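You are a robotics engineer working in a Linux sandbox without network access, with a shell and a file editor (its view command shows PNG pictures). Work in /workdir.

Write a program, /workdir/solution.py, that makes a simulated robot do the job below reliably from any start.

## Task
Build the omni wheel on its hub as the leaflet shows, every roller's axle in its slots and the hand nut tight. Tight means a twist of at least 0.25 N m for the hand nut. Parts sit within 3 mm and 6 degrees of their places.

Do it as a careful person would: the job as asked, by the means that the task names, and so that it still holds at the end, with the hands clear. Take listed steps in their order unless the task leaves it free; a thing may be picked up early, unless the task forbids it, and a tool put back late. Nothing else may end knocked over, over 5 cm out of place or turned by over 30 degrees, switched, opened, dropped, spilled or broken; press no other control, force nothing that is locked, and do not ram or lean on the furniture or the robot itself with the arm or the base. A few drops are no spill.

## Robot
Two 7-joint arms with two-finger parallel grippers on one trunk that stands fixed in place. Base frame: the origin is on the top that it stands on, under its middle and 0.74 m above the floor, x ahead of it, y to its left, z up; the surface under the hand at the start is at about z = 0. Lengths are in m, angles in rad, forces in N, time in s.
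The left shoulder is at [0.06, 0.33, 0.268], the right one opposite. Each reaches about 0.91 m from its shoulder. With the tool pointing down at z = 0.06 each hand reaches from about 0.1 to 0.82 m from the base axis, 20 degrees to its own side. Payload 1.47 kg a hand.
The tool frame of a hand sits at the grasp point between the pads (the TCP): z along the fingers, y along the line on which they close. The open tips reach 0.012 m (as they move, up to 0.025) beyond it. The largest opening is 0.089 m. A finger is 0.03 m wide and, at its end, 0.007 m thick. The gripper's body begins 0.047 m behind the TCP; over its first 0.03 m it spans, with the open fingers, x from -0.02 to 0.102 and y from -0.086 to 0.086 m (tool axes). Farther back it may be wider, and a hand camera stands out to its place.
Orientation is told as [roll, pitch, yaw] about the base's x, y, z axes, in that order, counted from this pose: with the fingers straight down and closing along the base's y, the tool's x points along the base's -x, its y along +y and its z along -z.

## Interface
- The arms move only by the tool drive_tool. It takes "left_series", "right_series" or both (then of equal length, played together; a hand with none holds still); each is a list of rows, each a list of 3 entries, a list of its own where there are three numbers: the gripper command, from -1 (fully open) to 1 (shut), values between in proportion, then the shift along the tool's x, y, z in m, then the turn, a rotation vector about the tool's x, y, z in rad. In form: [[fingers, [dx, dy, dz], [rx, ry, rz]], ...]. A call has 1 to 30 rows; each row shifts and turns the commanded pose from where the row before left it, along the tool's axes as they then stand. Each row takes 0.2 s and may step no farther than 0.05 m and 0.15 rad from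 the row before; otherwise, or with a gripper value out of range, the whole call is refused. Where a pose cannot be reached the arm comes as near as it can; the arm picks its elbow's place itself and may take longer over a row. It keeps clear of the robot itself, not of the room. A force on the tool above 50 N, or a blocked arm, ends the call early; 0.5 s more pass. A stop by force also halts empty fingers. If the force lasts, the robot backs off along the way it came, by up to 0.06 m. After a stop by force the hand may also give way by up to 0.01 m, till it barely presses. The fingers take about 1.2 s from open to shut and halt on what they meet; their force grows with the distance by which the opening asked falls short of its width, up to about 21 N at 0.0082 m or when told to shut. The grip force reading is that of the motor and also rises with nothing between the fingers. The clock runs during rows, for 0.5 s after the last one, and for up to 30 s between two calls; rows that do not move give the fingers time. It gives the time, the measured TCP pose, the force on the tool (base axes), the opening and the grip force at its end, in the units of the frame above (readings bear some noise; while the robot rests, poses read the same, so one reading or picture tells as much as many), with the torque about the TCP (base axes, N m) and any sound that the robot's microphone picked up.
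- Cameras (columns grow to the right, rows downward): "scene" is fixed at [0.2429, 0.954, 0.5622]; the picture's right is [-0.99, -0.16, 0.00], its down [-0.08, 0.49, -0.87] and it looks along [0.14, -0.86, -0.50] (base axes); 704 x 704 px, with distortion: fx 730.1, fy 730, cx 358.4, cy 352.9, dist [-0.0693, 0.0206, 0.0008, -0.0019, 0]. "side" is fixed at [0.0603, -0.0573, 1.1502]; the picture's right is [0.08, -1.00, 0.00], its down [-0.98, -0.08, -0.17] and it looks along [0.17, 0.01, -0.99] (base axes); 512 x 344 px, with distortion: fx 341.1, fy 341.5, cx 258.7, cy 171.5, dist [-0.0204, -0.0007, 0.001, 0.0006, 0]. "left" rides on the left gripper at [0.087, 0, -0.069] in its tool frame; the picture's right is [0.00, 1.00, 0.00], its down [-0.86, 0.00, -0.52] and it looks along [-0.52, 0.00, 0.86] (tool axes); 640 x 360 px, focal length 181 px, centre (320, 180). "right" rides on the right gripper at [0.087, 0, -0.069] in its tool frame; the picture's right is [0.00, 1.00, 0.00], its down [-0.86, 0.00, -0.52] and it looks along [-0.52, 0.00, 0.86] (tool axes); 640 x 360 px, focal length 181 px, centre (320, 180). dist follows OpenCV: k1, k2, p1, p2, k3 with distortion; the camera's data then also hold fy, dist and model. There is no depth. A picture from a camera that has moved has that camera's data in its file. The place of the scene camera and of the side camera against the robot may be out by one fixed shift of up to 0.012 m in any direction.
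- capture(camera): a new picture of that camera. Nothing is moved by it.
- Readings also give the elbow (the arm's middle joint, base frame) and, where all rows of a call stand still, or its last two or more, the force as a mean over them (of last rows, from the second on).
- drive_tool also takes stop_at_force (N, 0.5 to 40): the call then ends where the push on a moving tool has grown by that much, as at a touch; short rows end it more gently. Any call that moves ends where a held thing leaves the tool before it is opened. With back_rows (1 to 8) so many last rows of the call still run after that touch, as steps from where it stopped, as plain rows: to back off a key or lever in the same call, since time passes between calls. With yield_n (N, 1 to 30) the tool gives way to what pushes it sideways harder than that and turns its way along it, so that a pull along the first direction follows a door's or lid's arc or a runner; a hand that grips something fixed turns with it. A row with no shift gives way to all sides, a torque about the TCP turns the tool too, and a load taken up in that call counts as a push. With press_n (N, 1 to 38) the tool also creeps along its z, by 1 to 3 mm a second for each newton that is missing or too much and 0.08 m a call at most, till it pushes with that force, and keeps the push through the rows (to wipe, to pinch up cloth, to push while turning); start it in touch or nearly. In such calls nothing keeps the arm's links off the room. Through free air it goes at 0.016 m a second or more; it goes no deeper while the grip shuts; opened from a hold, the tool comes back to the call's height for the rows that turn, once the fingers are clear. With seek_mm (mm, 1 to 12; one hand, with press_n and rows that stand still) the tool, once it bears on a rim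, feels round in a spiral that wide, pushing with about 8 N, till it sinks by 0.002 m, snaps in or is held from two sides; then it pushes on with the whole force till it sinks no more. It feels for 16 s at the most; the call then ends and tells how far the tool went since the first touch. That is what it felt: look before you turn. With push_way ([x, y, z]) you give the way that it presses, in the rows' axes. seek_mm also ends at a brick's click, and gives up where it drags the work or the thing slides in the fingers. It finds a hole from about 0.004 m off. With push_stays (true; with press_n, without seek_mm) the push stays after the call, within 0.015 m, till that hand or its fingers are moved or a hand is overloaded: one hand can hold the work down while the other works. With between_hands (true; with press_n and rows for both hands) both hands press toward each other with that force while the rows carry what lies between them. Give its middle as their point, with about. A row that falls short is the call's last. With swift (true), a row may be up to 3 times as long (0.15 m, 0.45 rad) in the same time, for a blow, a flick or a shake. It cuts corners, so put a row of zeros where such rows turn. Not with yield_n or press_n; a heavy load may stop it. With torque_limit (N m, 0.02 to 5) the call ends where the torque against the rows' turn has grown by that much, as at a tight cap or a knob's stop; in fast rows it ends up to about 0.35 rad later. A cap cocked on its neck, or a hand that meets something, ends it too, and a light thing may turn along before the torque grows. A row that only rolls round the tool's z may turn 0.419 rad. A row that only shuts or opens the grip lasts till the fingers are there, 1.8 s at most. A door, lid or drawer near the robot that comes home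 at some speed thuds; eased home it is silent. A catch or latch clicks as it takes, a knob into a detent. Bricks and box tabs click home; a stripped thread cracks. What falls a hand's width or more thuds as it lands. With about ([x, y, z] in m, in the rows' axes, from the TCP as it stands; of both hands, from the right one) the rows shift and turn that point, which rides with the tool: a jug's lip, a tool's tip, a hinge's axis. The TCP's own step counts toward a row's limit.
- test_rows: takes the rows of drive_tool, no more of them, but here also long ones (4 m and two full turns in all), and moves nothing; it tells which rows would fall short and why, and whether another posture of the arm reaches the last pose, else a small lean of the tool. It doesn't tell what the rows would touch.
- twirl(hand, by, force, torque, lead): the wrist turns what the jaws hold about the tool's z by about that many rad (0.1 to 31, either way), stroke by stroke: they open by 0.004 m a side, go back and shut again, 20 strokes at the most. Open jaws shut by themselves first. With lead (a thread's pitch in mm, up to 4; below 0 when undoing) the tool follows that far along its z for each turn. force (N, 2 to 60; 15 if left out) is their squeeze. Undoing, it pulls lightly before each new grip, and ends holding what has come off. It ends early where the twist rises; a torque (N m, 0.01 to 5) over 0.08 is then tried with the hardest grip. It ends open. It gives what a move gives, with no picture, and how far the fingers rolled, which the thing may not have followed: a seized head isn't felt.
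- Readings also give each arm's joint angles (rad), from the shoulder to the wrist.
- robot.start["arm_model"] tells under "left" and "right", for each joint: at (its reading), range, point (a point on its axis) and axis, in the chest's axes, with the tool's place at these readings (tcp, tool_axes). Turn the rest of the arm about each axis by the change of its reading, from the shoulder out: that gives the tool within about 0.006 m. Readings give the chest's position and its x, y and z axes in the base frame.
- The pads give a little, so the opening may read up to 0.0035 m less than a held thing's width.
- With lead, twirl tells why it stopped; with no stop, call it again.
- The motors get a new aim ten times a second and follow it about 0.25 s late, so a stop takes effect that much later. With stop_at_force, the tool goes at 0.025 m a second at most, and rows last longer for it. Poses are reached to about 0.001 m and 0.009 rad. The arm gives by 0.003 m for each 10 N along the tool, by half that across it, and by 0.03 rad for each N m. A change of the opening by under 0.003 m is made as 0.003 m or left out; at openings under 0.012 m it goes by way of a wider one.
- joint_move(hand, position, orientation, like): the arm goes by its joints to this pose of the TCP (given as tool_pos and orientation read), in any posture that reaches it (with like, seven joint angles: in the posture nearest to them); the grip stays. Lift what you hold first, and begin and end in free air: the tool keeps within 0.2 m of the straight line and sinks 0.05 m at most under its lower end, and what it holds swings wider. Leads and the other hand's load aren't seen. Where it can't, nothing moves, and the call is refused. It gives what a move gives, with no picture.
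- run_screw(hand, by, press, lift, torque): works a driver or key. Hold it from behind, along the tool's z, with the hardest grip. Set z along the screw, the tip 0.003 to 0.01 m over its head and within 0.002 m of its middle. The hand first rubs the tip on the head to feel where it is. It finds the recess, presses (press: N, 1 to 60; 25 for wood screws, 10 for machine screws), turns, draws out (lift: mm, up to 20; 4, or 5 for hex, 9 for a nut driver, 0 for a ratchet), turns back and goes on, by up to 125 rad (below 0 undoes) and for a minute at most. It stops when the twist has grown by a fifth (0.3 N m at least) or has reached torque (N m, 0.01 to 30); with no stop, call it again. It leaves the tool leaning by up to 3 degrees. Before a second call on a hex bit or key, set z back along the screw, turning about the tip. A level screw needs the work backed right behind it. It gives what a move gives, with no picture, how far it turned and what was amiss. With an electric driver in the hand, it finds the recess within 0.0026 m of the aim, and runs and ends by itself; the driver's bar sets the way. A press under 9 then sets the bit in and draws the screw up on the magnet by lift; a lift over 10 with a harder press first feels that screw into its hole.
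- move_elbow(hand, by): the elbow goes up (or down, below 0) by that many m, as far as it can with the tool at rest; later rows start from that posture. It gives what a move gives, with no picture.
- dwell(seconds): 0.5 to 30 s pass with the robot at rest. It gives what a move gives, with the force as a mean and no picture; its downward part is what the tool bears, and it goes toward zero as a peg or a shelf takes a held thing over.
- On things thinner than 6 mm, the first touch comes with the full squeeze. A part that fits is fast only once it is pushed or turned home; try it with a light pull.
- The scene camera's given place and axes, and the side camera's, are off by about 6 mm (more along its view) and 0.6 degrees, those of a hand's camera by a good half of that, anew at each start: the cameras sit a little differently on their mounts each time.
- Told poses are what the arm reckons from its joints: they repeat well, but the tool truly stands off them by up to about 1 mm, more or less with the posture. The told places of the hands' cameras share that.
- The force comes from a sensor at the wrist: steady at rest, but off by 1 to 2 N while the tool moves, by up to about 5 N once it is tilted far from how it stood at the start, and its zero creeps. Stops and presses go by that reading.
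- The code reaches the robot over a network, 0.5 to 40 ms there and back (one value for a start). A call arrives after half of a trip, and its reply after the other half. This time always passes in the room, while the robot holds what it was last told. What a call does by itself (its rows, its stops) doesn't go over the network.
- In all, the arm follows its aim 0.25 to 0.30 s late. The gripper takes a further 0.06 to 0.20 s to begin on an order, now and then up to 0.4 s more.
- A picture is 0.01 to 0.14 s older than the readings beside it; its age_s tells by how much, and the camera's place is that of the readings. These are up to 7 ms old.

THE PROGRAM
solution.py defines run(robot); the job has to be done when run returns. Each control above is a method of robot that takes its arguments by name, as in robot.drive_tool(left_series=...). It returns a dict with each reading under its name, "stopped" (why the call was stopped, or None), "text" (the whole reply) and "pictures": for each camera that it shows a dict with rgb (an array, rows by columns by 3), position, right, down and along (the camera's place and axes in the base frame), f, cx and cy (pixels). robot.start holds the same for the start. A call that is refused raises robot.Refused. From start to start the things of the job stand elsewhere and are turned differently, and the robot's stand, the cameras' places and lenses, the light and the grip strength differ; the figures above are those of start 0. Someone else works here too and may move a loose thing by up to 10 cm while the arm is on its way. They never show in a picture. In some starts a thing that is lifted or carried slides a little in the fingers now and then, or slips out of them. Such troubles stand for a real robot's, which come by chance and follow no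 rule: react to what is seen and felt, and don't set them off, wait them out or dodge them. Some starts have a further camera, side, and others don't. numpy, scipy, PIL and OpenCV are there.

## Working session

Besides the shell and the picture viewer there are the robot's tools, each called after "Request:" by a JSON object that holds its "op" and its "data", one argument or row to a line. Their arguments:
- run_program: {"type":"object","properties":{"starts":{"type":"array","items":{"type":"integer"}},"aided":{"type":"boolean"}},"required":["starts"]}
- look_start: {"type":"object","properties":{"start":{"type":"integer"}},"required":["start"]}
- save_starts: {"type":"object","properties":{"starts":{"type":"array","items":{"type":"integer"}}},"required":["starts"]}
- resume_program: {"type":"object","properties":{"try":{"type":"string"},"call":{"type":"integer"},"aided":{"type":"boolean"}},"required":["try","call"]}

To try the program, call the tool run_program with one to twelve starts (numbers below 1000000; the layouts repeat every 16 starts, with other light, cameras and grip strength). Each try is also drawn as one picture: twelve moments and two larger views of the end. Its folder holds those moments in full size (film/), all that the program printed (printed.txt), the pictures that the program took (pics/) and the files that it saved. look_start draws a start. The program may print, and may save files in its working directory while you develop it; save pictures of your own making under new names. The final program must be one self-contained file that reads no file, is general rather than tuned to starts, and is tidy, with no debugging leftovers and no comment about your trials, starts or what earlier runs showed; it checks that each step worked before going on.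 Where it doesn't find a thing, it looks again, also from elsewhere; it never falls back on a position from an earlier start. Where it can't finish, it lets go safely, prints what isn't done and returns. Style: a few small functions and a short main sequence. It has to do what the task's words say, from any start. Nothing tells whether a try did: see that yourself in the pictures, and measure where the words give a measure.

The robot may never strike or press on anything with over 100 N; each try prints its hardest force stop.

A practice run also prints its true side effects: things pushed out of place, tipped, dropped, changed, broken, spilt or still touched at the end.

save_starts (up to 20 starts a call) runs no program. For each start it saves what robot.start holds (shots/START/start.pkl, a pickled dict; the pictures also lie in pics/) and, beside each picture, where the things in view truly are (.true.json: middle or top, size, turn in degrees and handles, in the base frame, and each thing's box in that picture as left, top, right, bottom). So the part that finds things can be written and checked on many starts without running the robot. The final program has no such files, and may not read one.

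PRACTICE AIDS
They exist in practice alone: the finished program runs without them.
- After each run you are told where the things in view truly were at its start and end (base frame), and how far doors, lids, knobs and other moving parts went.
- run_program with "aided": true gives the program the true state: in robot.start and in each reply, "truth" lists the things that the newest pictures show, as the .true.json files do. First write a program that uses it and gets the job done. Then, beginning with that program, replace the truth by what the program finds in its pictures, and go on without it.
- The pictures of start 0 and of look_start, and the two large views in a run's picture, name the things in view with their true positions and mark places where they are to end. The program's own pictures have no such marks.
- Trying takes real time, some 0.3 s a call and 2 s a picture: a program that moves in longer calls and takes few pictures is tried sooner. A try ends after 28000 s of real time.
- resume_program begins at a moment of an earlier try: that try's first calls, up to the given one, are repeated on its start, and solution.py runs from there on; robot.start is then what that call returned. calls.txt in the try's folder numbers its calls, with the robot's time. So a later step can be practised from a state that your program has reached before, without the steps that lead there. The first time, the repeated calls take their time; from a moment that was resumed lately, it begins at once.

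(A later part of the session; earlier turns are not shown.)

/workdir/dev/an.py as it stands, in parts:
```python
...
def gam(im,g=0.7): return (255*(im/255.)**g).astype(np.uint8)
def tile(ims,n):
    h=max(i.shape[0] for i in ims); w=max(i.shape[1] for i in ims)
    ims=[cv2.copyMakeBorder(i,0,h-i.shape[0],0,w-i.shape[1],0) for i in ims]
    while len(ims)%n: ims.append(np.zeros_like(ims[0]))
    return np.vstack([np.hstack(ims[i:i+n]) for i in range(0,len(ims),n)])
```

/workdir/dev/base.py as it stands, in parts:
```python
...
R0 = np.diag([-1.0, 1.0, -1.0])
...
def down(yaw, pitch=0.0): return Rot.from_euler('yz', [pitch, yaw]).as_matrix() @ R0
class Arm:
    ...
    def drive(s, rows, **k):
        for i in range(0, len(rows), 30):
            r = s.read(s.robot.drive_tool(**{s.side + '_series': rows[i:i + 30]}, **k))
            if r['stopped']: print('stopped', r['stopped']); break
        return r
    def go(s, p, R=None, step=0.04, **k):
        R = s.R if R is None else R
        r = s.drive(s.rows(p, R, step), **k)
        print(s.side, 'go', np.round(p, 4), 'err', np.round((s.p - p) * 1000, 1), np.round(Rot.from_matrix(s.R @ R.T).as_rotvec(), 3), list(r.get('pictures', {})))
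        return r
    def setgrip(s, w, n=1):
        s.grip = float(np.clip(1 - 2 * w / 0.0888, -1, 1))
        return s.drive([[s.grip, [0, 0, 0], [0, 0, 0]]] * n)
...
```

View /workdir/v/a.png

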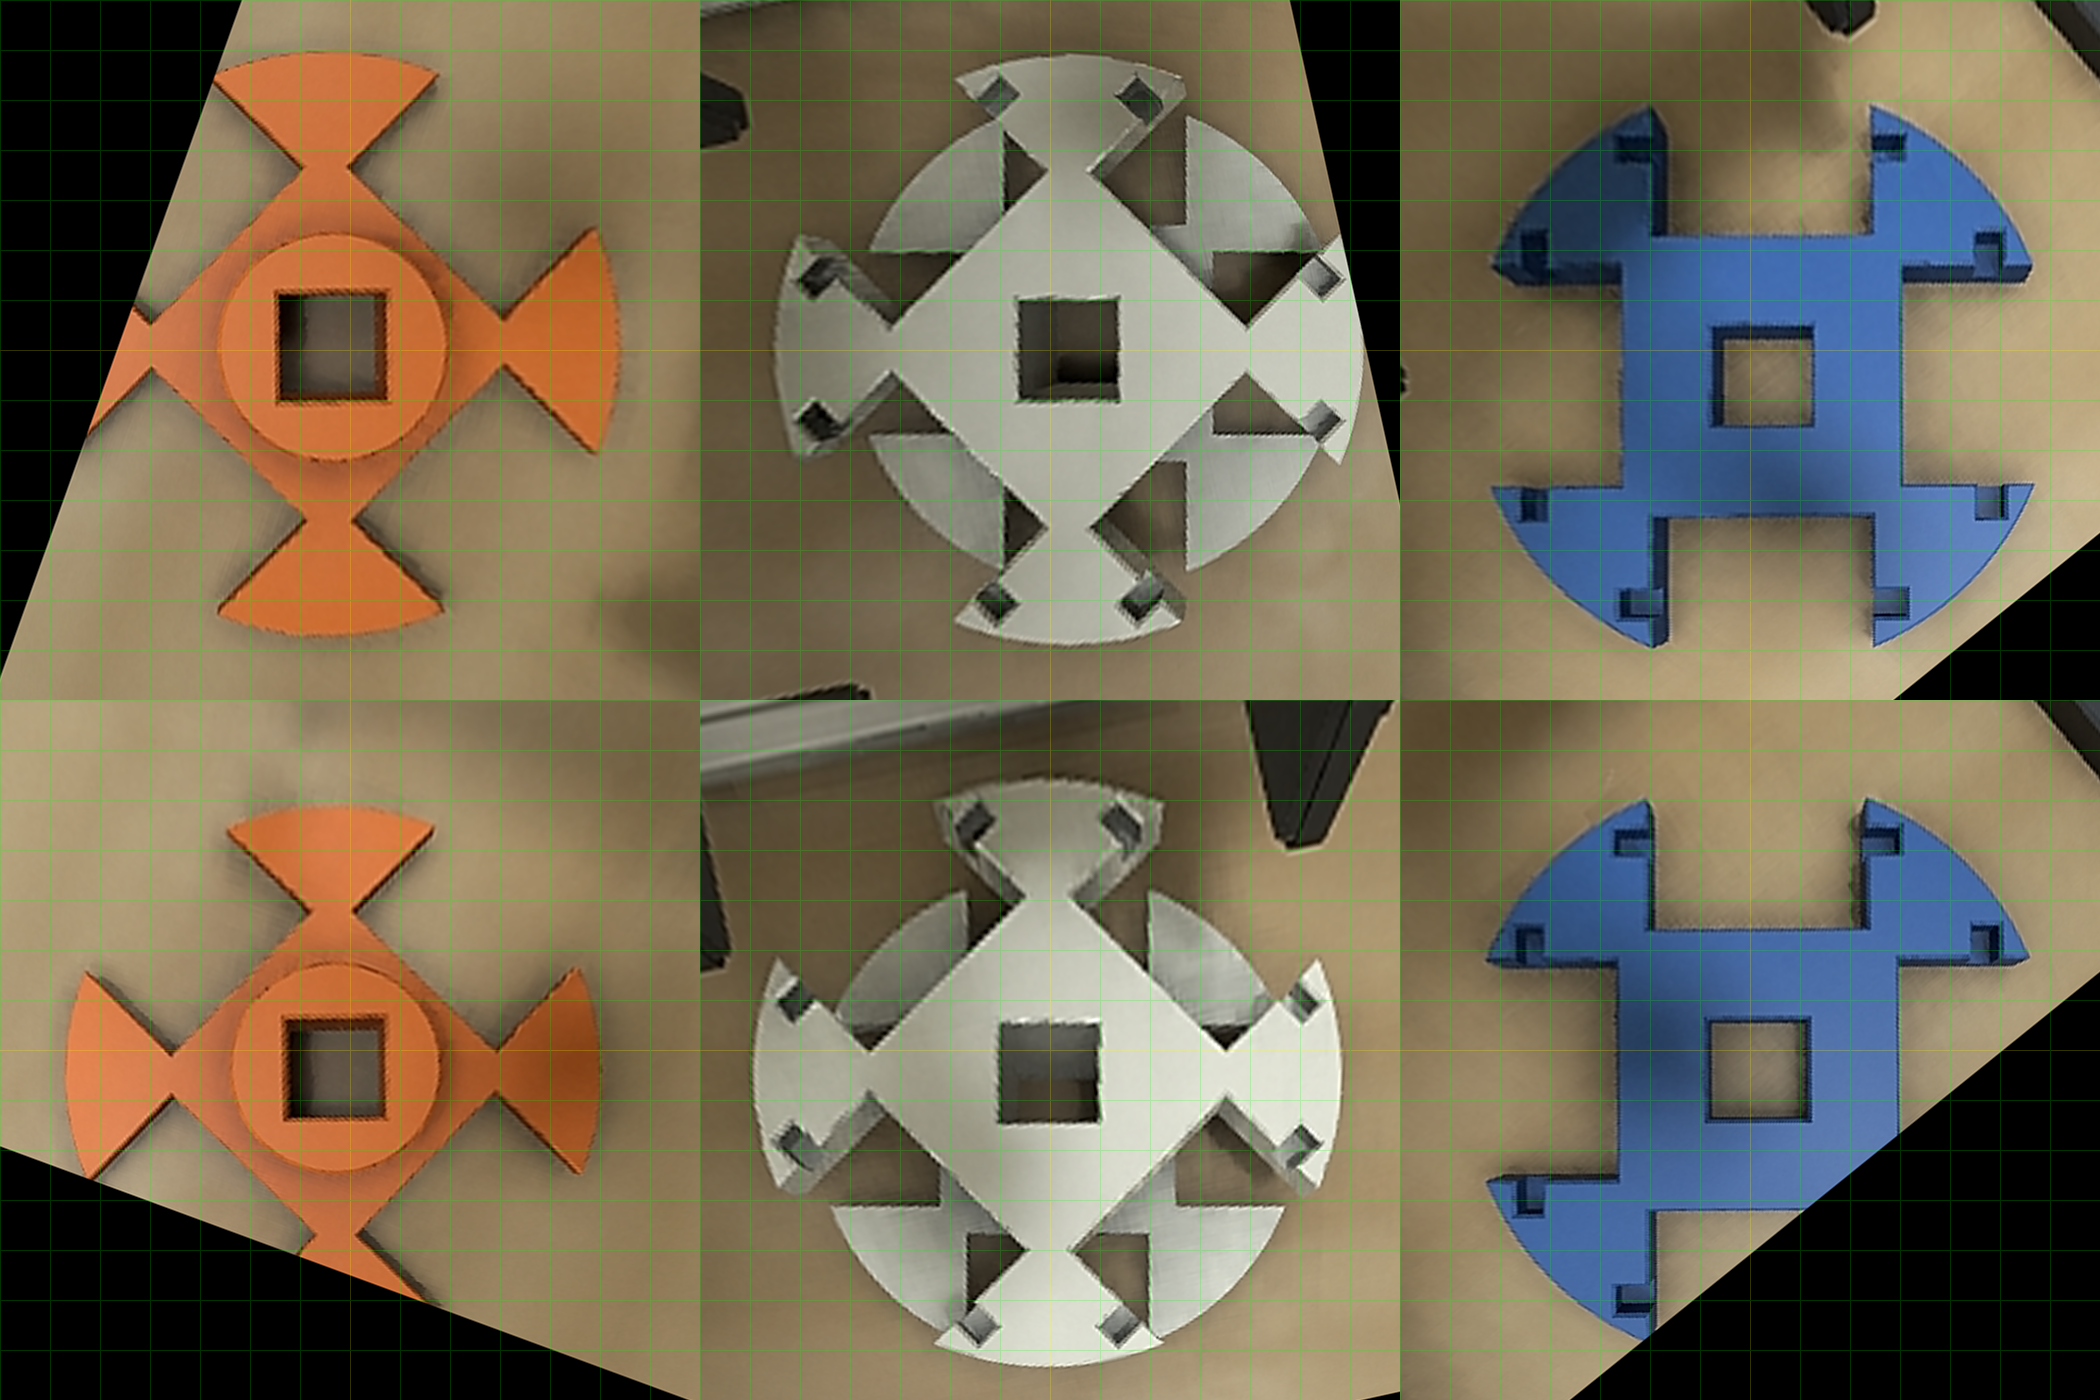

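View /workdir/v/b.png

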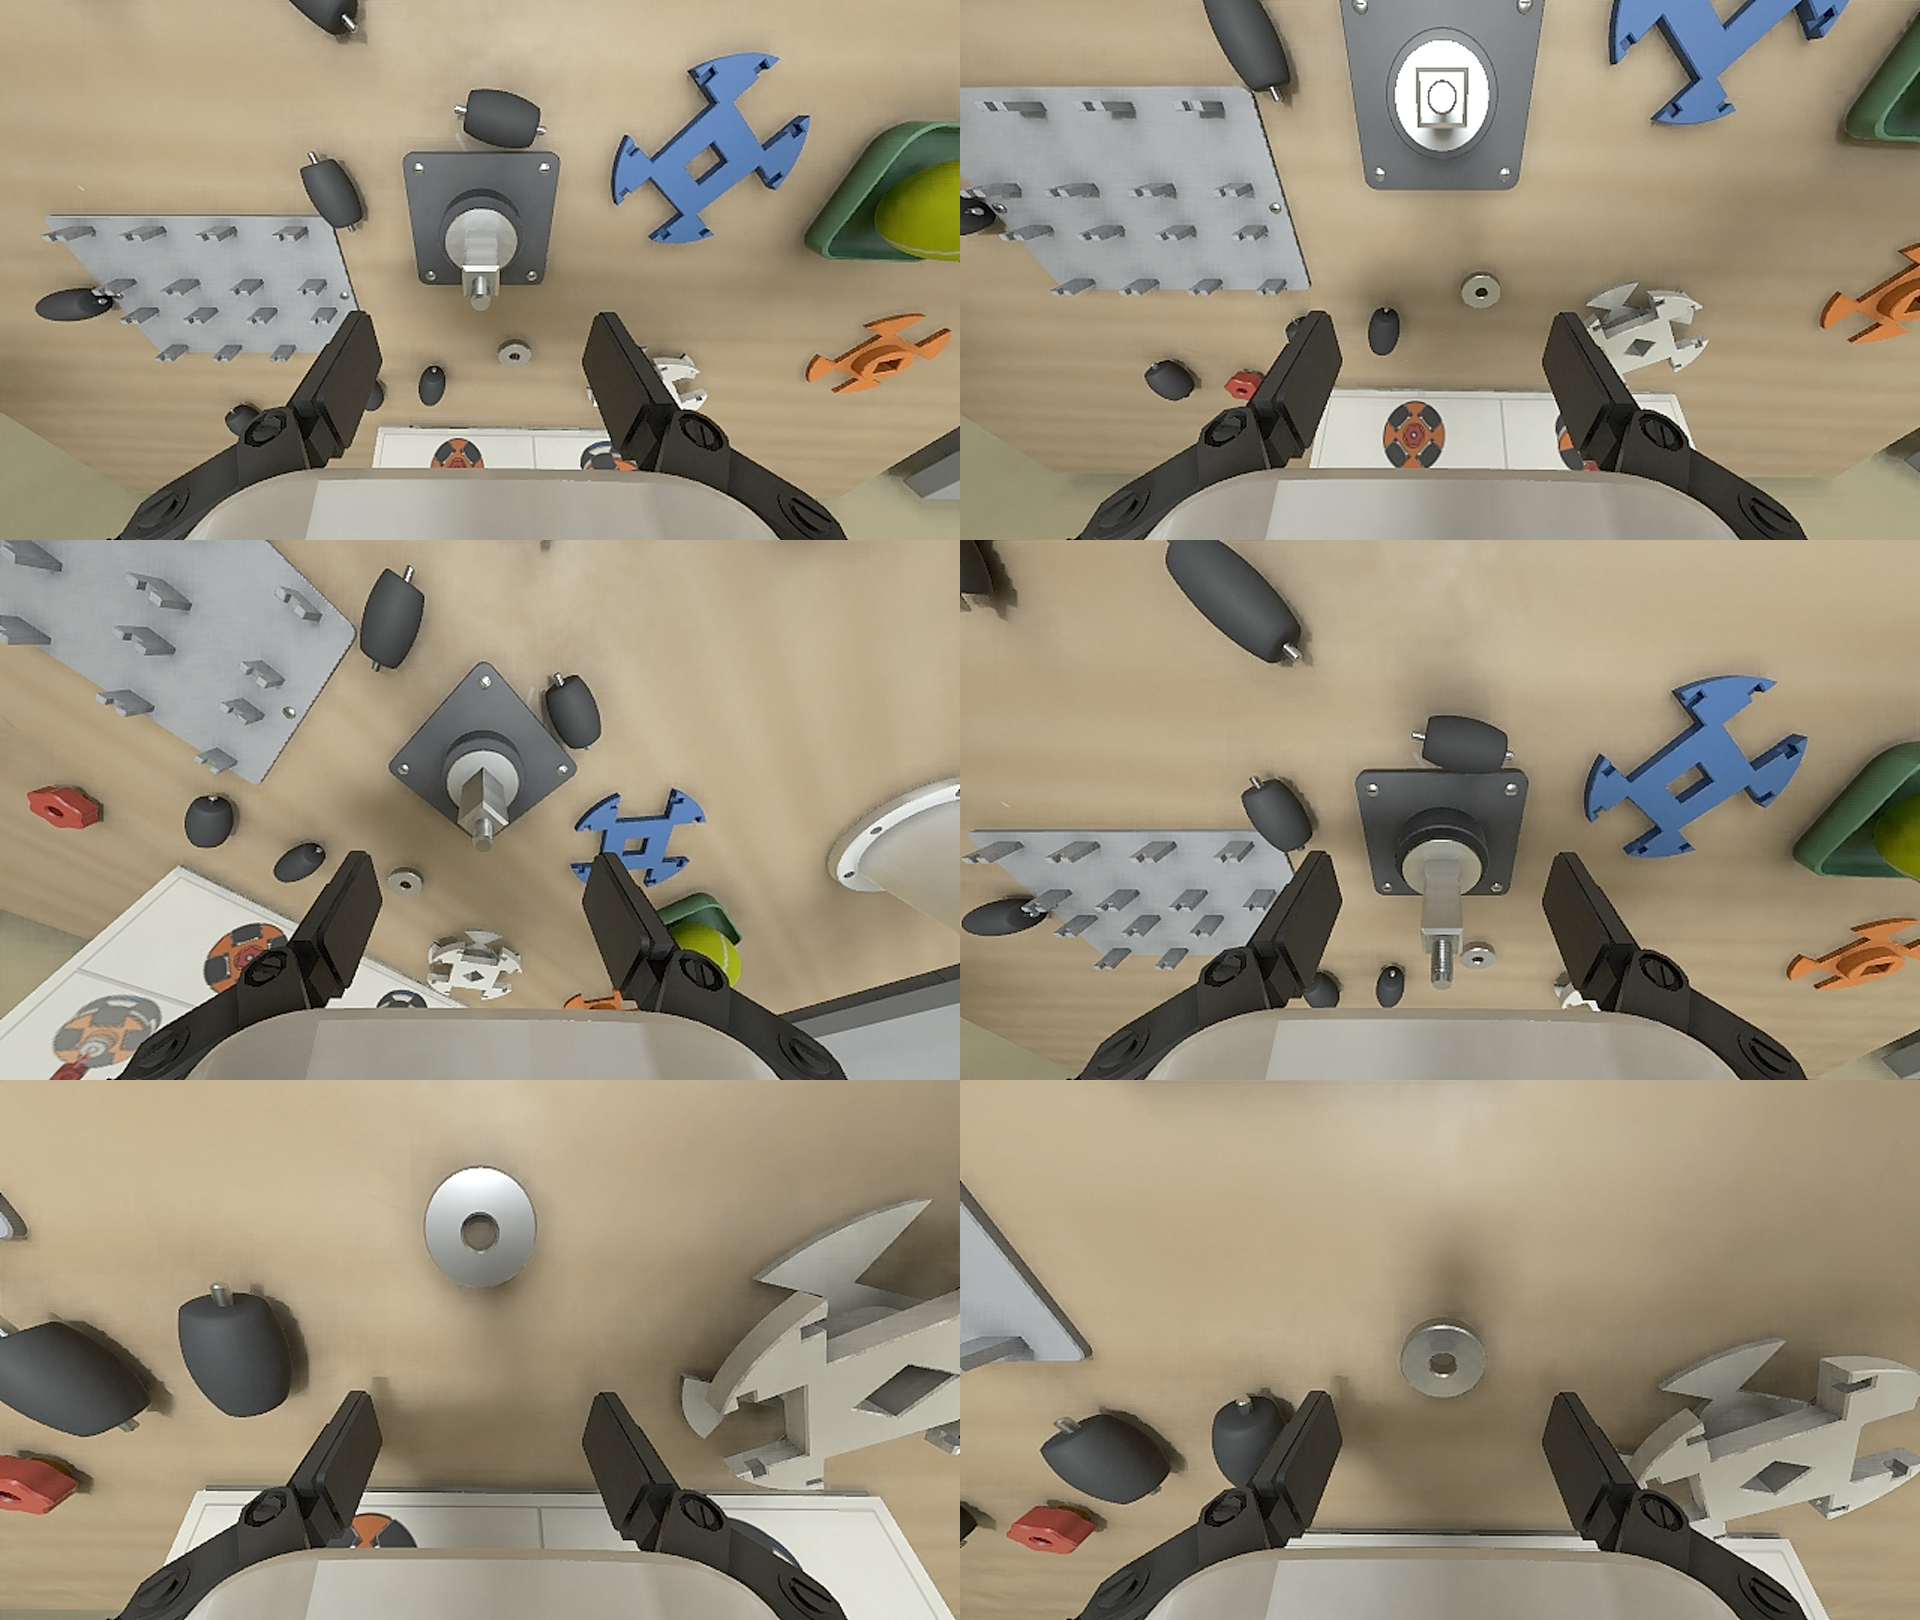

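View /workdir/v/c.png

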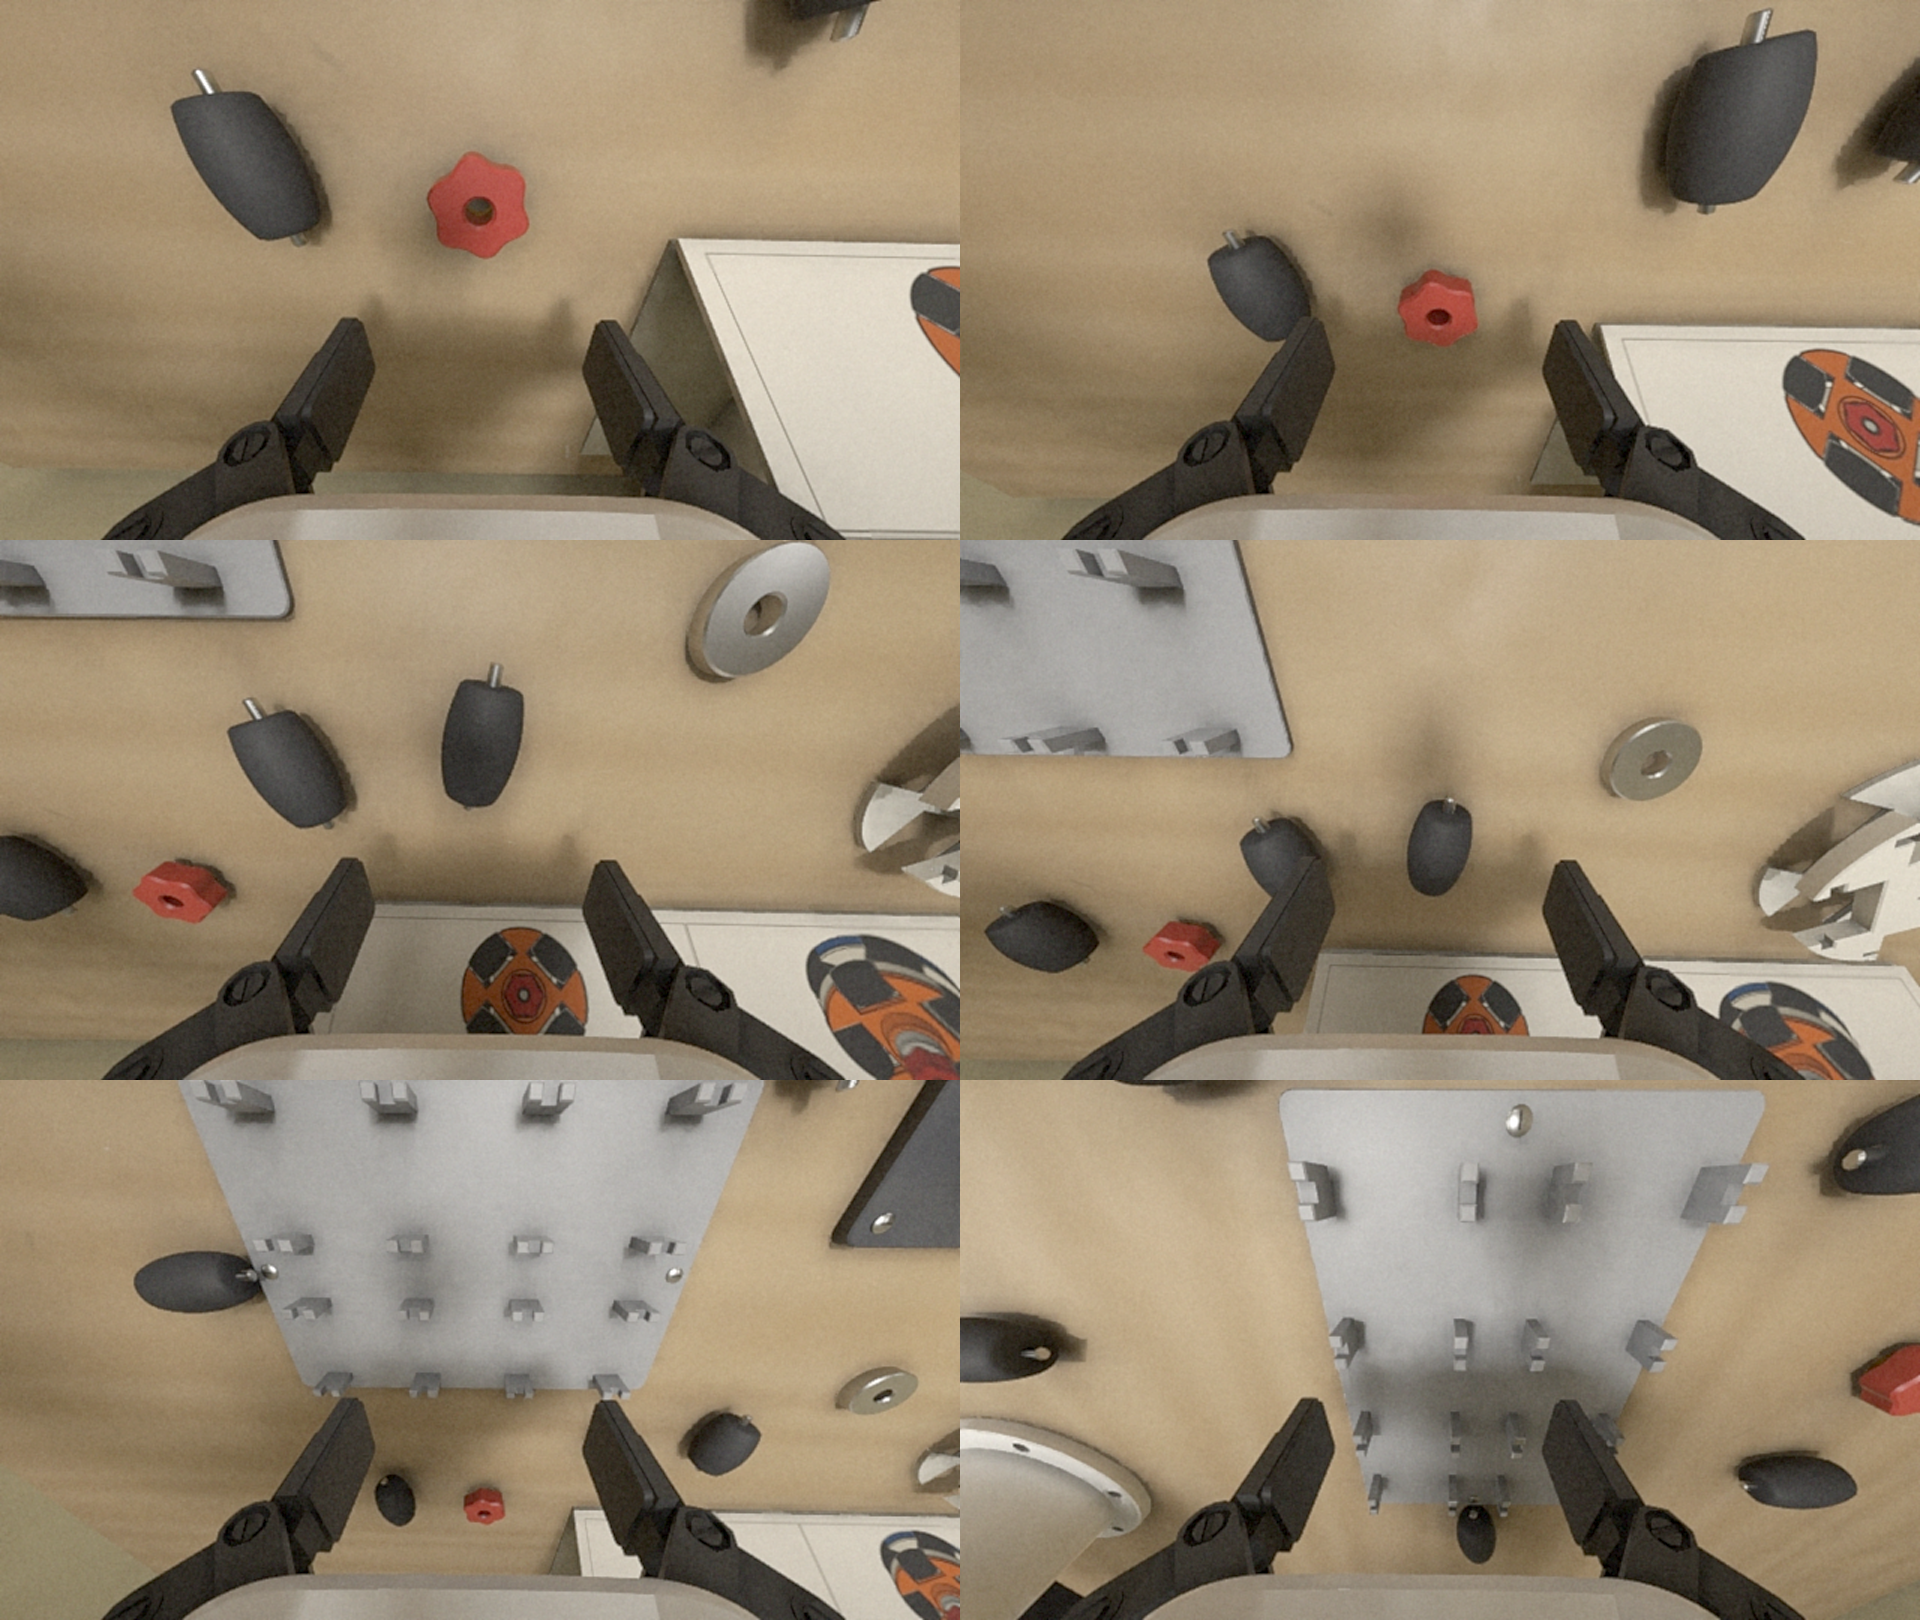

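```bash
cd /workdir
cat > dev/e3.py <<'EOF'
def run(robot):
    L, Rr = Arm(robot, 'left'), Arm(robot, 'right')
    np.set_printoptions(suppress=True, precision=4, linewidth=200)
    shots = []
    def snap(a, tag):
        r = robot.capture(camera=a.side)
        shots.append((tag, a.p.copy(), a.R.copy(), r['pictures'][a.side], L.p.copy(), L.R.copy(), L.r['left_grip_width']))
    L.go([0.36, 0.18, 0.15], down(1.0))
    L.go([0.36, 0.18, 0.15], down(0.0))
    def rel(d, n=1, **k):
        p0 = L.p.copy(); R = L.R.copy()
        r = L.drive([[L.grip, list(d), [0, 0, 0]]] * n, **k)
        print('rel', np.array(d) * 1000 * n, k, 'got', R.T @ (L.p - p0) * 1000, Rot.from_matrix(R.T @ L.R).as_rotvec() * 1000, r['time'], r['left_force'])
    for i in range(3): rel([0, 0, 0])
    for i in range(6): rel([0.0002, 0, 0])
    for i in range(6): rel([0, 0.0005, 0])
    for i in range(4): rel([0, 0, 0.001])
    for i in range(4): rel([0, 0, 0.003], stop_at_force=3)
    for i in range(4): rel([0, 0, -0.002], 3)
    for i in range(2): rel([0, 0, 0], 4)
    r = robot.dwell(seconds=1); print(r['left_tool_pos'], L.p)
    print(robot.test_rows(left_series=[[-1, [0, 0, -0.1], [0, 0, 0]], [-1, [0.3, -0.18, 0.1], [0, 0, 0]], [-1, [-0.9, 0, 0], [0, 0, 0]]]))
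    L.go([0.36, 0.25, 0.15], down(1.57))
    L.go([0.38, 0.32, 0.05], down(1.57))
    for w in (0.0888, 0.07, 0.057, 0.04, 0.029, 0.015, 0.0):
        r = L.setgrip(w)
        L.go([0.38, 0.32, 0.03], down(1.57))
        r = L.drive([[L.grip, [0, 0, 0.002], [0, 0, 0]]] * 15, stop_at_force=2)
        print('touch', w, r['left_grip_width'], L.p, r['left_force'], r['stopped'], r['time'])
        L.go([0.38, 0.32, 0.04])
    L.go([0.38, 0.32, 0.25], down(0.3))
    L.go([0.40, 0.05, 0.27], down(0.0))
    Rs = Rot.from_euler('yz', [-1.0, 1.57]).as_matrix() @ R0
    Rr.go([0.40, -0.25, 0.30], down(0.5))
    Rr.go([0.40, -0.15, 0.32], Rot.from_euler('yz', [-1.0, 1.2]).as_matrix() @ R0)
    Rr.go([0.40, -0.04, 0.36], Rot.from_euler('yz', [-1.0, 1.2]).as_matrix() @ R0)
    print(Rr.r['text'])
    for yaw in (0, 1.57):
        L.go([0.40, 0.08, 0.27], down(yaw - 0.3 * (yaw > 0)))
        for w in (0.0888, 0.057, 0.029, 0.0):
            L.setgrip(w)
            snap(Rr, 'grip'); snap(L, 'own')
            if yaw == 0: break
    pickle.dump(shots, open('shots.pkl', 'wb'))
EOF
cat dev/base.py dev/e3.py > solution.py
```

```text
(no output)
```

Request:
{"op": "run_program", "data": {
  "starts": [0],
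  "aided": true
}}

```text
start 0: the program ran to its end; ended at 86 s after 85 calls; force stops 0; side effects: none; picture: runs/005_start0/film.png
truly, at the start (base frame, m): lower spider middle [0.248, 0.155, 0.005], turned -129.0 degrees; double spider middle [0.493, 0.187, 0.013], turned -102.0 degrees; top spider middle [0.447, 0.426, 0.008], turned 20.0 degrees; wheel roller middle [0.368, -0.371, 0.014], turned 8.0 degrees; wheel roller middle [0.56, -0.302, 0.014], turned -79.0 degrees; wheel roller middle [0.156, -0.087, 0.014], turned -47.0 degrees; wheel roller middle [0.22, 0.012, 0.014], turned -13.0 degrees; wheel roller middle [0.267, -0.105, 0.014], turned 104.0 degrees; wheel roller middle [0.496, -0.132, 0.014], turned 104.0 degrees; wheel roller middle [0.129, -0.211, 0.014], turned -94.0 degrees; wheel roller middle [0.484, -0.055, 0.014], turned -101.0 degrees; thick washer middle [0.442, 0.036, 0.005], turned 97.0 degrees; hand nut middle [0.573, -0.225, 0.009], turned 71.0 degrees; wheel leaflet middle [0.687, 0.069, 0.133], turned -91.0 degrees; wheel hub middle [0.295, 0.0, 0.062], turned -90.0 degrees
truly, at the end (base frame, m): lower spider middle [0.248, 0.155, 0.005], turned -129.0 degrees; double spider middle [0.493, 0.187, 0.013], turned -102.0 degrees; top spider middle [0.447, 0.426, 0.008], turned 20.0 degrees; wheel roller middle [0.368, -0.371, 0.014], turned 8.0 degrees; wheel roller middle [0.56, -0.302, 0.014], turned -79.0 degrees; wheel roller middle [0.156, -0.087, 0.014], turned -47.0 degrees; wheel roller middle [0.22, 0.012, 0.014], turned -13.0 degrees; wheel roller middle [0.267, -0.105, 0.014], turned 104.0 degrees; wheel roller middle [0.496, -0.132, 0.014], turned 104.0 degrees; wheel roller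 middle [0.129, -0.211, 0.014], turned -94.0 degrees; wheel roller middle [0.484, -0.055, 0.014], turned -101.0 degrees; thick washer middle [0.442, 0.036, 0.005], turned 97.0 degrees; hand nut middle [0.573, -0.225, 0.009], turned 71.0 degrees; wheel hub middle [0.295, 0.0, 0.062], turned -90.0 degrees; wheel leaflet middle [0.687, 0.069, 0.133], turned -91.0 degrees; tennis ball middle [0.27, 0.31, 0.037], turned 88.0 degrees
pose now lies on the row's line, as far along as the tool got 57.0
left go [0.38 0.32 0.04] err [-0.6 -0.1  0.2] [-0.    -0.    -0.002] []
left go [0.38 0.32 0.03] err [ 0.7  0.1 -0.1] [-0.003 -0.     0.002] []
stopped stopped in row 5 (left hand): the force on the tool changed by as much as was asked; the commanded pose now lies on the row's line, as far along as the tool got
touch 0.015 0.0148 [0.3816 0.32   0.025 ] [0.2, 0.1, 0.4] stopped in row 5 (left hand): the force on the tool changed by as much as was asked; the commanded pose now lies on the row's line, as far along as the tool got 61.2
left go [0.38 0.32 0.04] err [-1.7  0.5 -0.1] [0. 0. 0.] []
left go [0.38 0.32 0.03] err [ 0.5 -0.4  0.5] [-0.003 -0.002  0.002] []
stopped stopped in row 5 (left hand): the force on the tool changed by as much as was asked; the commanded pose now lies on the row's line, as far along as the tool got
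touch 0.0 0.0 [0.3807 0.3205 0.0244] [0.2, -0.1, 0.1] stopped in row 5 (left hand): the force on the tool changed by as much as was asked; the commanded pose now lies on the row's line, as far along as the tool got 65.4
left go [0.38 0.32 0.04] err [-0.4 -0.9 -0.3] [ 0.     0.    -0.001] []
left go [0.38 0.32 0.25] err [1.2 0.4 0.2] [ 0.006  0.004 -0.003] []
left go [0.4  0.05 0.27] err [ 0.9 -0.6  0.2] [-0.001  0.007  0.004] []
right go [ 0.4  -0.25  0.3 ] err [ 0.1 -0.1 -0.2] [-0.005 -0.001  0.006] []
right go [ 0.4  -0.15  0.32] err [-0.1 -3.7  0.6] [-0.038  0.043 -0.045] []
right go [ 0.4  -0.04  0.36] err [-0.2 -0.1 -0.8] [-0.004 -0.004  0.   ] []
time: 75.9
left_tool_pos: [0.4006, 0.05, 0.2704]
left_orientation: [-0.004, 0.005, 0.005]
left_force: [0.2, 0.2, 0.2]
left_ft_torque: [-0.03, 0.03, 0.01]
left_grip_width: 0.0
left_grasp_force: 17.1
left_joint angles: [0.314, -0.126, 0.353, 2.047, 0.052, 1.215, -2.492]
left_elbow: [0.0662, 0.309, 0.5651]
right_tool_pos: [0.3998, -0.0401, 0.3592]
right_orientation: [-0.009, -0.998, 1.208]
right_force: [0.5, 0.7, 0.4]
right_ft_torque: [-0.06, 0.02, 0.01]
right_grip_width: 0.0888
right_grasp_force: 0.1
right_joint angles: [2.002, -1.611, -1.014, 2.522, -1.386, 0.949, -2.854]
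right_elbow: [0.2231, -0.5778, 0.2842]
right joints allow a turn about the tool's z of: [6.283, -0.175]
chest position: [0.0002, 0.0, 0.268]
chest axes: [[1.0, 0.0001, 0.0], [-0.0001, 1.0, 0.0], [0.0, 0.0, 1.0]]
left go [0.4  0.08 0.27] err [-0.8  0.6 -0.4] [-0.004 -0.004 -0.005] []
left go [0.4  0.08 0.27] err [-3.  -2.5  0.6] [-0.007 -0.015 -0.026] []
```

```bash
cd /workdir && cat runs/005_start0/printed.txt | cut -c1-600 | head -90
```

```text
left go [0.36 0.18 0.15] err [ 0.2  0.4 -0.2] [ 0.005 -0.005 -0.001] []
left go [0.36 0.18 0.15] err [ 0.3  0.1 -0.6] [0.    0.002 0.   ] []
rel [0 0 0] {} got [-0.1     0.     -0.0002] [ 0.006  0.    -3.   ] 5.1 [0.0, 0.0, 0.1]
rel [0 0 0] {} got [0.1    0.0003 0.0002] [0. 0. 0.] 5.9 [0.1, 0.1, 0.2]
rel [0 0 0] {} got [-0.1    -0.0003 -0.0002] [0. 0. 0.] 6.6 [-0.1, 0.1, 0.2]
rel [0.2 0.  0. ] {} got [0. 0. 0.] [0. 0. 0.] 7.4 [0.0, 0.1, 0.0]
rel [0.2 0.  0. ] {} got [0. 0. 0.] [0. 0. 0.] 8.2 [-0.1, 0.1, 0.0]
rel [0.2 0.  0. ] {} got [ 1.1011 -0.2967 -0.0978] [0. 0. 0.] 8.9 [0.0, 0.0, 0.1]
rel [0.2 0.  0. ] {} got [-0.1    -0.0003 -0.0002] [0. 0. 0.] 9.7 [-0.1, 0.1, 0.0]
rel [0.2 0.  0. ] {} got [0.1    0.0003 0.0002] [0. 0. 0.] 10.4 [0.0, 0.0, 0.2]
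rel [0.2 0.  0. ] {} got [0. 0. 0.] [0. 0. 0.] 11.2 [-0.2, 0.0, 0.3]
rel [0.  0.5 0. ] {} got [0.0964 1.2003 0.0002] [0. 0. 0.] 12.0 [-0.1, 0.1, 0.2]
rel [0.  0.5 0. ] {} got [ 0.0003 -0.1     0.    ] [0. 0. 0.] 12.7 [0.0, 0.0, 0.2]
rel [0.  0.5 0. ] {} got [0.1966 1.0006 0.2004] [0. 0. 0.] 13.5 [0.0, 0.1, 0.0]
rel [0.  0.5 0. ] {} got [0. 0. 0.] [0. 0. 0.] 14.2 [-0.1, 0.0, 0.1]
rel [0.  0.5 0. ] {} got [0.0991 0.3003 0.0002] [-0.002 -0.     1.   ] 15.0 [-0.1, -0.1, 0.1]
rel [0.  0.5 0. ] {} got [ 0.0988  0.7002 -0.0998] [ 0.002  0.    -1.   ] 15.8 [-0.1, -0.2, 0.1]
rel [0. 0. 1.] {} got [0.0976 0.0003 1.2002] [0. 0. 0.] 16.5 [-0.3, 0.0, 0.0]
rel [0. 0. 1.] {} got [ 0.0003 -0.1     0.    ] [0. 0. 0.] 17.3 [0.0, 0.1, 0.1]
rel [0. 0. 1.] {} got [-0.102  -0.0003  0.9998] [0. 0. 0.] 18.1 [0.0, 0.1, 0.4]
rel [0. 0. 1.] {} got [-0.0025  0.1     1.1   ] [0. 0. 0.] 18.8 [-0.1, 0.0, 0.3]
rel [0. 0. 3.] {'stop_at_force': 3} got [-0.1071  0.0997  3.3998] [0. 0. 0.] 19.6 [-0.2, 0.0, 0.2]
rel [0. 0. 3.] {'stop_at_force': 3} got [-0.1066 -0.2003  3.5998] [0. 0. 0.] 20.3 [-0.2, 0.1, 0.4]
rel [0. 0. 3.] {'stop_at_force': 3} got [-0.0047  0.1     2.2   ] [0. 0. 0.] 21.1 [-0.1, 0.0, 0.2]
rel [0. 0. 3.] {'stop_at_force': 3} got [0.0938 0.0003 3.1002] [0. 0. 0.] 21.9 [-0.2, -0.1, 0.2]
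rel [ 0.  0. -6.] {} got [ 0.312   0.2009 -6.2994] [0. 0. 0.] 23.0 [0.1, -0.1, 0.1]
rel [ 0.  0. -6.] {} got [-0.2891 -0.1009 -5.3006] [0. 0. 0.] 24.2 [-0.2, 0.1, 0.1]
rel [ 0.  0. -6.] {} got [ 0.0128  0.     -6.4   ] [0. 0. 0.] 25.4 [-0.2, -0.2, 0.1]
rel [ 0.  0. -6.] {} got [ 0.1129 -0.0997 -6.2998] [ 2. -0. -0.] 26.5 [0.0, -0.1, 0.2]
rel [0 0 0] {} got [0.0988 0.2009 0.2998] [-2.  0.  0.] 27.9 [-0.2, 0.0, 0.0]
rel [0 0 0] {} got [ 0.0002  0.     -0.1   ] [0. 0. 0.] 29.2 [-0.3, 0.0, -0.1]
[0.3587, 0.1831, 0.1579] [0.3587 0.1831 0.1579]
{'stopped': None, 'text': "left hand would fall short: row 2, 3 (row 2: the arm would meet the robot's body; short by 0.033 m and 0.0 rad; no clear posture reaches the last pose from here)", 'left hand would fall short': "row 2, 3 (row 2: the arm would meet the robot's body; short by 0.033 m and 0.0 rad; no clear posture reaches the last pose from here)", 'truth': [{'name': 'lower spider', 'centre': [0.248, 0.155, 0.005], 'size': [0.111, 0.111, 0.009], 'yaw': -129.0, 'tilt': 0, 'foot_top_z': [0.0, 0.009]}, {'name': 'double spider', 'centre': [0.493, 0.187, 0.013], 'size': [0.121, 0.121, 0.026]
left go [0.36 0.25 0.15] err [ 0.5  0.5 -0.9] [-0.007  0.005  0.003] []
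left go [0.38 0.32 0.05] err [ 0.6 -0.3  0.2] [ 0.004 -0.004 -0.003] []
left go [0.38 0.32 0.03] err [-0.1 -0.1 -0.1] [ 0.004 -0.002 -0.003] []
stopped stopped in row 11 (left hand): the force on the tool changed by as much as was asked; the commanded pose now lies on the row's line, as far along as the tool got
touch 0.0888 0.0888 [0.3803 0.3197 0.0122] [-0.2, 0.1, 1.1] stopped in row 11 (left hand): the force on the tool changed by as much as was asked; the commanded pose now lies on the row's line, as far along as the tool got 39.5
left go [0.38 0.32 0.04] err [ 0.1 -0.2  0.2] [-0.002  0.     0.   ] []
left go [0.38 0.32 0.03] err [-0.2  1.1 -0.4] [-0.005  0.    -0.002] []
stopped stopped in row 7 (left hand): the force on the tool changed by as much as was asked; the commanded pose now lies on the row's line, as far along as the tool got
touch 0.07 0.07 [0.3796 0.3205 0.0187] [0.1, 0.0, 0.8] stopped in row 7 (left hand): the force on the tool changed by as much as was asked; the commanded pose now lies on the row's line, as far along as the tool got 44.3
left go [0.38 0.32 0.04] err [-0.1 -0.2 -0.6] [-0.002  0.    -0.001] []
left go [0.38 0.32 0.03] err [ 0.1 -0.2 -0.3] [0.005 0.005 0.001] []
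stopped stopped in row 6 (left hand): the force on the tool changed by as much as was asked; the commanded pose now lies on the row's line, as far along as the tool got
touch 0.057 0.0568 [0.3804 0.3197 0.0218] [-0.5, 0.3, 1.0] stopped in row 6 (left hand): the force on the tool changed by as much as was asked; the commanded pose now lies on the row's line, as far along as the tool got 48.7
left go [0.38 0.32 0.04] err [-0.8  0.2 -0.1] [ 0.     0.    -0.001] []
left go [0.38 0.32 0.03] err [ 0.  -0.4 -0.4] [-0.003  0.002  0.001] []
stopped stopped in row 5 (left hand): the force on the tool changed by as much as was asked; the commanded pose now lies on the row's line, as far along as the tool got
touch 0.04 0.04 [0.3802 0.3199 0.0242] [-0.2, 0.0, 0.6] stopped in row 5 (left hand): the force on the tool changed by as much as was asked; the commanded pose now lies on the row's line, as far along as the tool got 52.9
left go [0.38 0.32 0.04] err [-0.7  0.  -0.2] [0. 0. 0.] []
left go [0.38 0.32 0.03] err [0.1 0.  0.4] [-0.003  0.002  0.002] []
stopped stopped in row 5 (left hand): the force on the tool changed by as much as was asked; the commanded pose now lies on the row's line, as far along as the tool got
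touch 0.029 0.0288 [0.3815 0.32   0.0248] [-0.2, 0.2, 0.4] stopped in row 5 (left hand): the force on the tool changed by as much as was asked; the commanded pose now lies on the row's line, as far along as the tool got 57.0
left go [0.38 0.32 0.04] err [-0.6 -0.1  0.2] [-0.    -0.    -0.002] []
left go [0.38 0.32 0.03] err [ 0.7  0.1 -0.1] [-0.003 -0.     0.002] []
stopped stopped in row 5 (left hand): the force on the tool changed by as much as was asked; the commanded pose now lies on the row's line, as far along as the tool got
touch 0.015 0.0148 [0.3816 0.32   0.025 ] [0.2, 0.1, 0.4] stopped in row 5 (left hand): the force on the tool changed by as much as was asked; the commanded pose now lies on the row's line, as far along as the tool got 61.2
left go [0.38 0.32 0.04] err [-1.7  0.5 -0.1] [0. 0. 0.] []
left go [0.38 0.32 0.03] err [ 0.5 -0.4  0.5] [-0.003 -0.002  0.002] []
stopped stopped in row 5 (left hand): the force on the tool changed by as much as was asked; the commanded pose now lies on the row's line, as far along as the tool got
touch 0.0 0.0 [0.3807 0.3205 0.0244] [0.2, -0.1, 0.1] stopped in row 5 (left hand): the force on the tool changed by as much as was asked; the commanded pose now lies on the row's line, as far along as the tool got 65.4
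left go [0.38 0.32 0.04] err [-0.4 -0.9 -0.3] [ 0.     0.    -0.001] []
left go [0.38 0.32 0.25] err [1.2 0.4 0.2] [ 0.006  0.004 -0.003] []
left go [0.4  0.05 0.27] err [ 0.9 -0.6  0.2] [-0.001  0.007  0.004] []
right go [ 0.4  -0.25  0.3 ] err [ 0.1 -0.1 -0.2] [-0.005 -0.001  0.006] []
right go [ 0.4  -0.15  0.32] err [-0.1 -3.7  0.6] [-0.038  0.043 -0.045] []
right go [ 0.4  -0.04  0.36] err [-0.2 -0.1 -0.8] [-0.004 -0.004  0.   ] []
time: 75.9
left_tool_pos: [0.4006, 0.05, 0.2704]
left_orientation: [-0.004, 0.005, 0.005]
left_force: [0.2, 0.2, 0.2]
left_ft_torque: [-0.03, 0.03, 0.01]
left_grip_width: 0.0
left_grasp_force: 17.1
left_joint angles: [0.314, -0.126, 0.353, 2.047, 0.052, 1.215, -2.492]
left_elbow: [0.0662, 0.309, 0.5651]
right_tool_pos: [0.3998, -0.0401, 0.3592]
right_orientation: [-0.009, -0.998, 1.208]
right_force: [0.5, 0.7, 0.4]
right_ft_torque: [-0.06, 0.02, 0.01]
right_grip_width: 0.0888
right_grasp_force: 0.1
right_joint angles: [2.002, -1.611, -1.014, 2.522, -1.386, 0.949, -2.854]
right_elbow: [0.2231, -0.5778, 0.2842]
right joints allow a turn about the tool's z of: [6.283, -0.175]
chest position: [0.0002, 0.0, 0.268]
chest axes: [[1.0, 0.0001, 0.0], [-0.0001, 1.0, 0.0], [0.0, 0.0, 1.0]]
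left go [0.4  0.08 0.27] err [-0.8  0.6 -0.4] [-0.004 -0.004 -0.005] []
left go [0.4  0.08 0.27] err [-3.  -2.5  0.6] [-0.007 -0.015 -0.026] []
```

```bash
cd /workdir && python3 -c "
import sys; sys.path.insert(0,'dev')
from an import *
S=pickle.load(open('runs/005_start0/shots.pkl','rb'))
cv2.imwrite('v/a.png',tile([gam(S[i][3]['rgb'][::-1,::-1,::-1]) for i in (0,2,4,6,8,1,5,7,9)],3))
"
cat > dev/e4.py <<'EOF'
def run(robot):
    L, Rr = Arm(robot, 'left'), Arm(robot, 'right')
    np.set_printoptions(suppress=True, precision=2, linewidth=200)
    L.go([0.36, 0.18, 0.15], down(1.0))
    L.go([0.36, 0.18, 0.15], down(0.5))
    log = []
    def seq(tag, rowsets, **k):
        print(tag)
        for rows in rowsets:
            r = L.drive([[L.grip, list(a), list(b)] for a, b in rows], **k)
            log.append((tag, rows, L.p.copy(), r['left_orientation'], r['left_joint angles']))
            print(L.p * 1000, np.array(r['left_orientation']) * 1000)
    Z = [0, 0, 0]
    seq('x 0.15', [[([0.00015, 0, 0], Z)]] * 30)
    seq('rz 0.002', [[(Z, [0, 0, 0.002])]] * 16)
    seq('rx 0.002', [[(Z, [0.002, 0, 0])]] * 10)
    seq('there and back', [[([0.003, 0.003, -0.003], Z), ([-0.003, -0.003, 0.003], Z)]] * 8)
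    seq('there and back hold', [[([0.003, 0.003, -0.003], Z), ([-0.003, -0.003, 0.003], Z), (Z, Z), (Z, Z), (Z, Z)]] * 5)
    seq('there and back z', [[([0., 0., -0.02], Z), ([0., 0., 0.02], Z)]] * 6)
    pickle.dump(log, open('log.pkl', 'wb'))
EOF
cat dev/base.py dev/e4.py > solution.py
```

```text
(no output)
```

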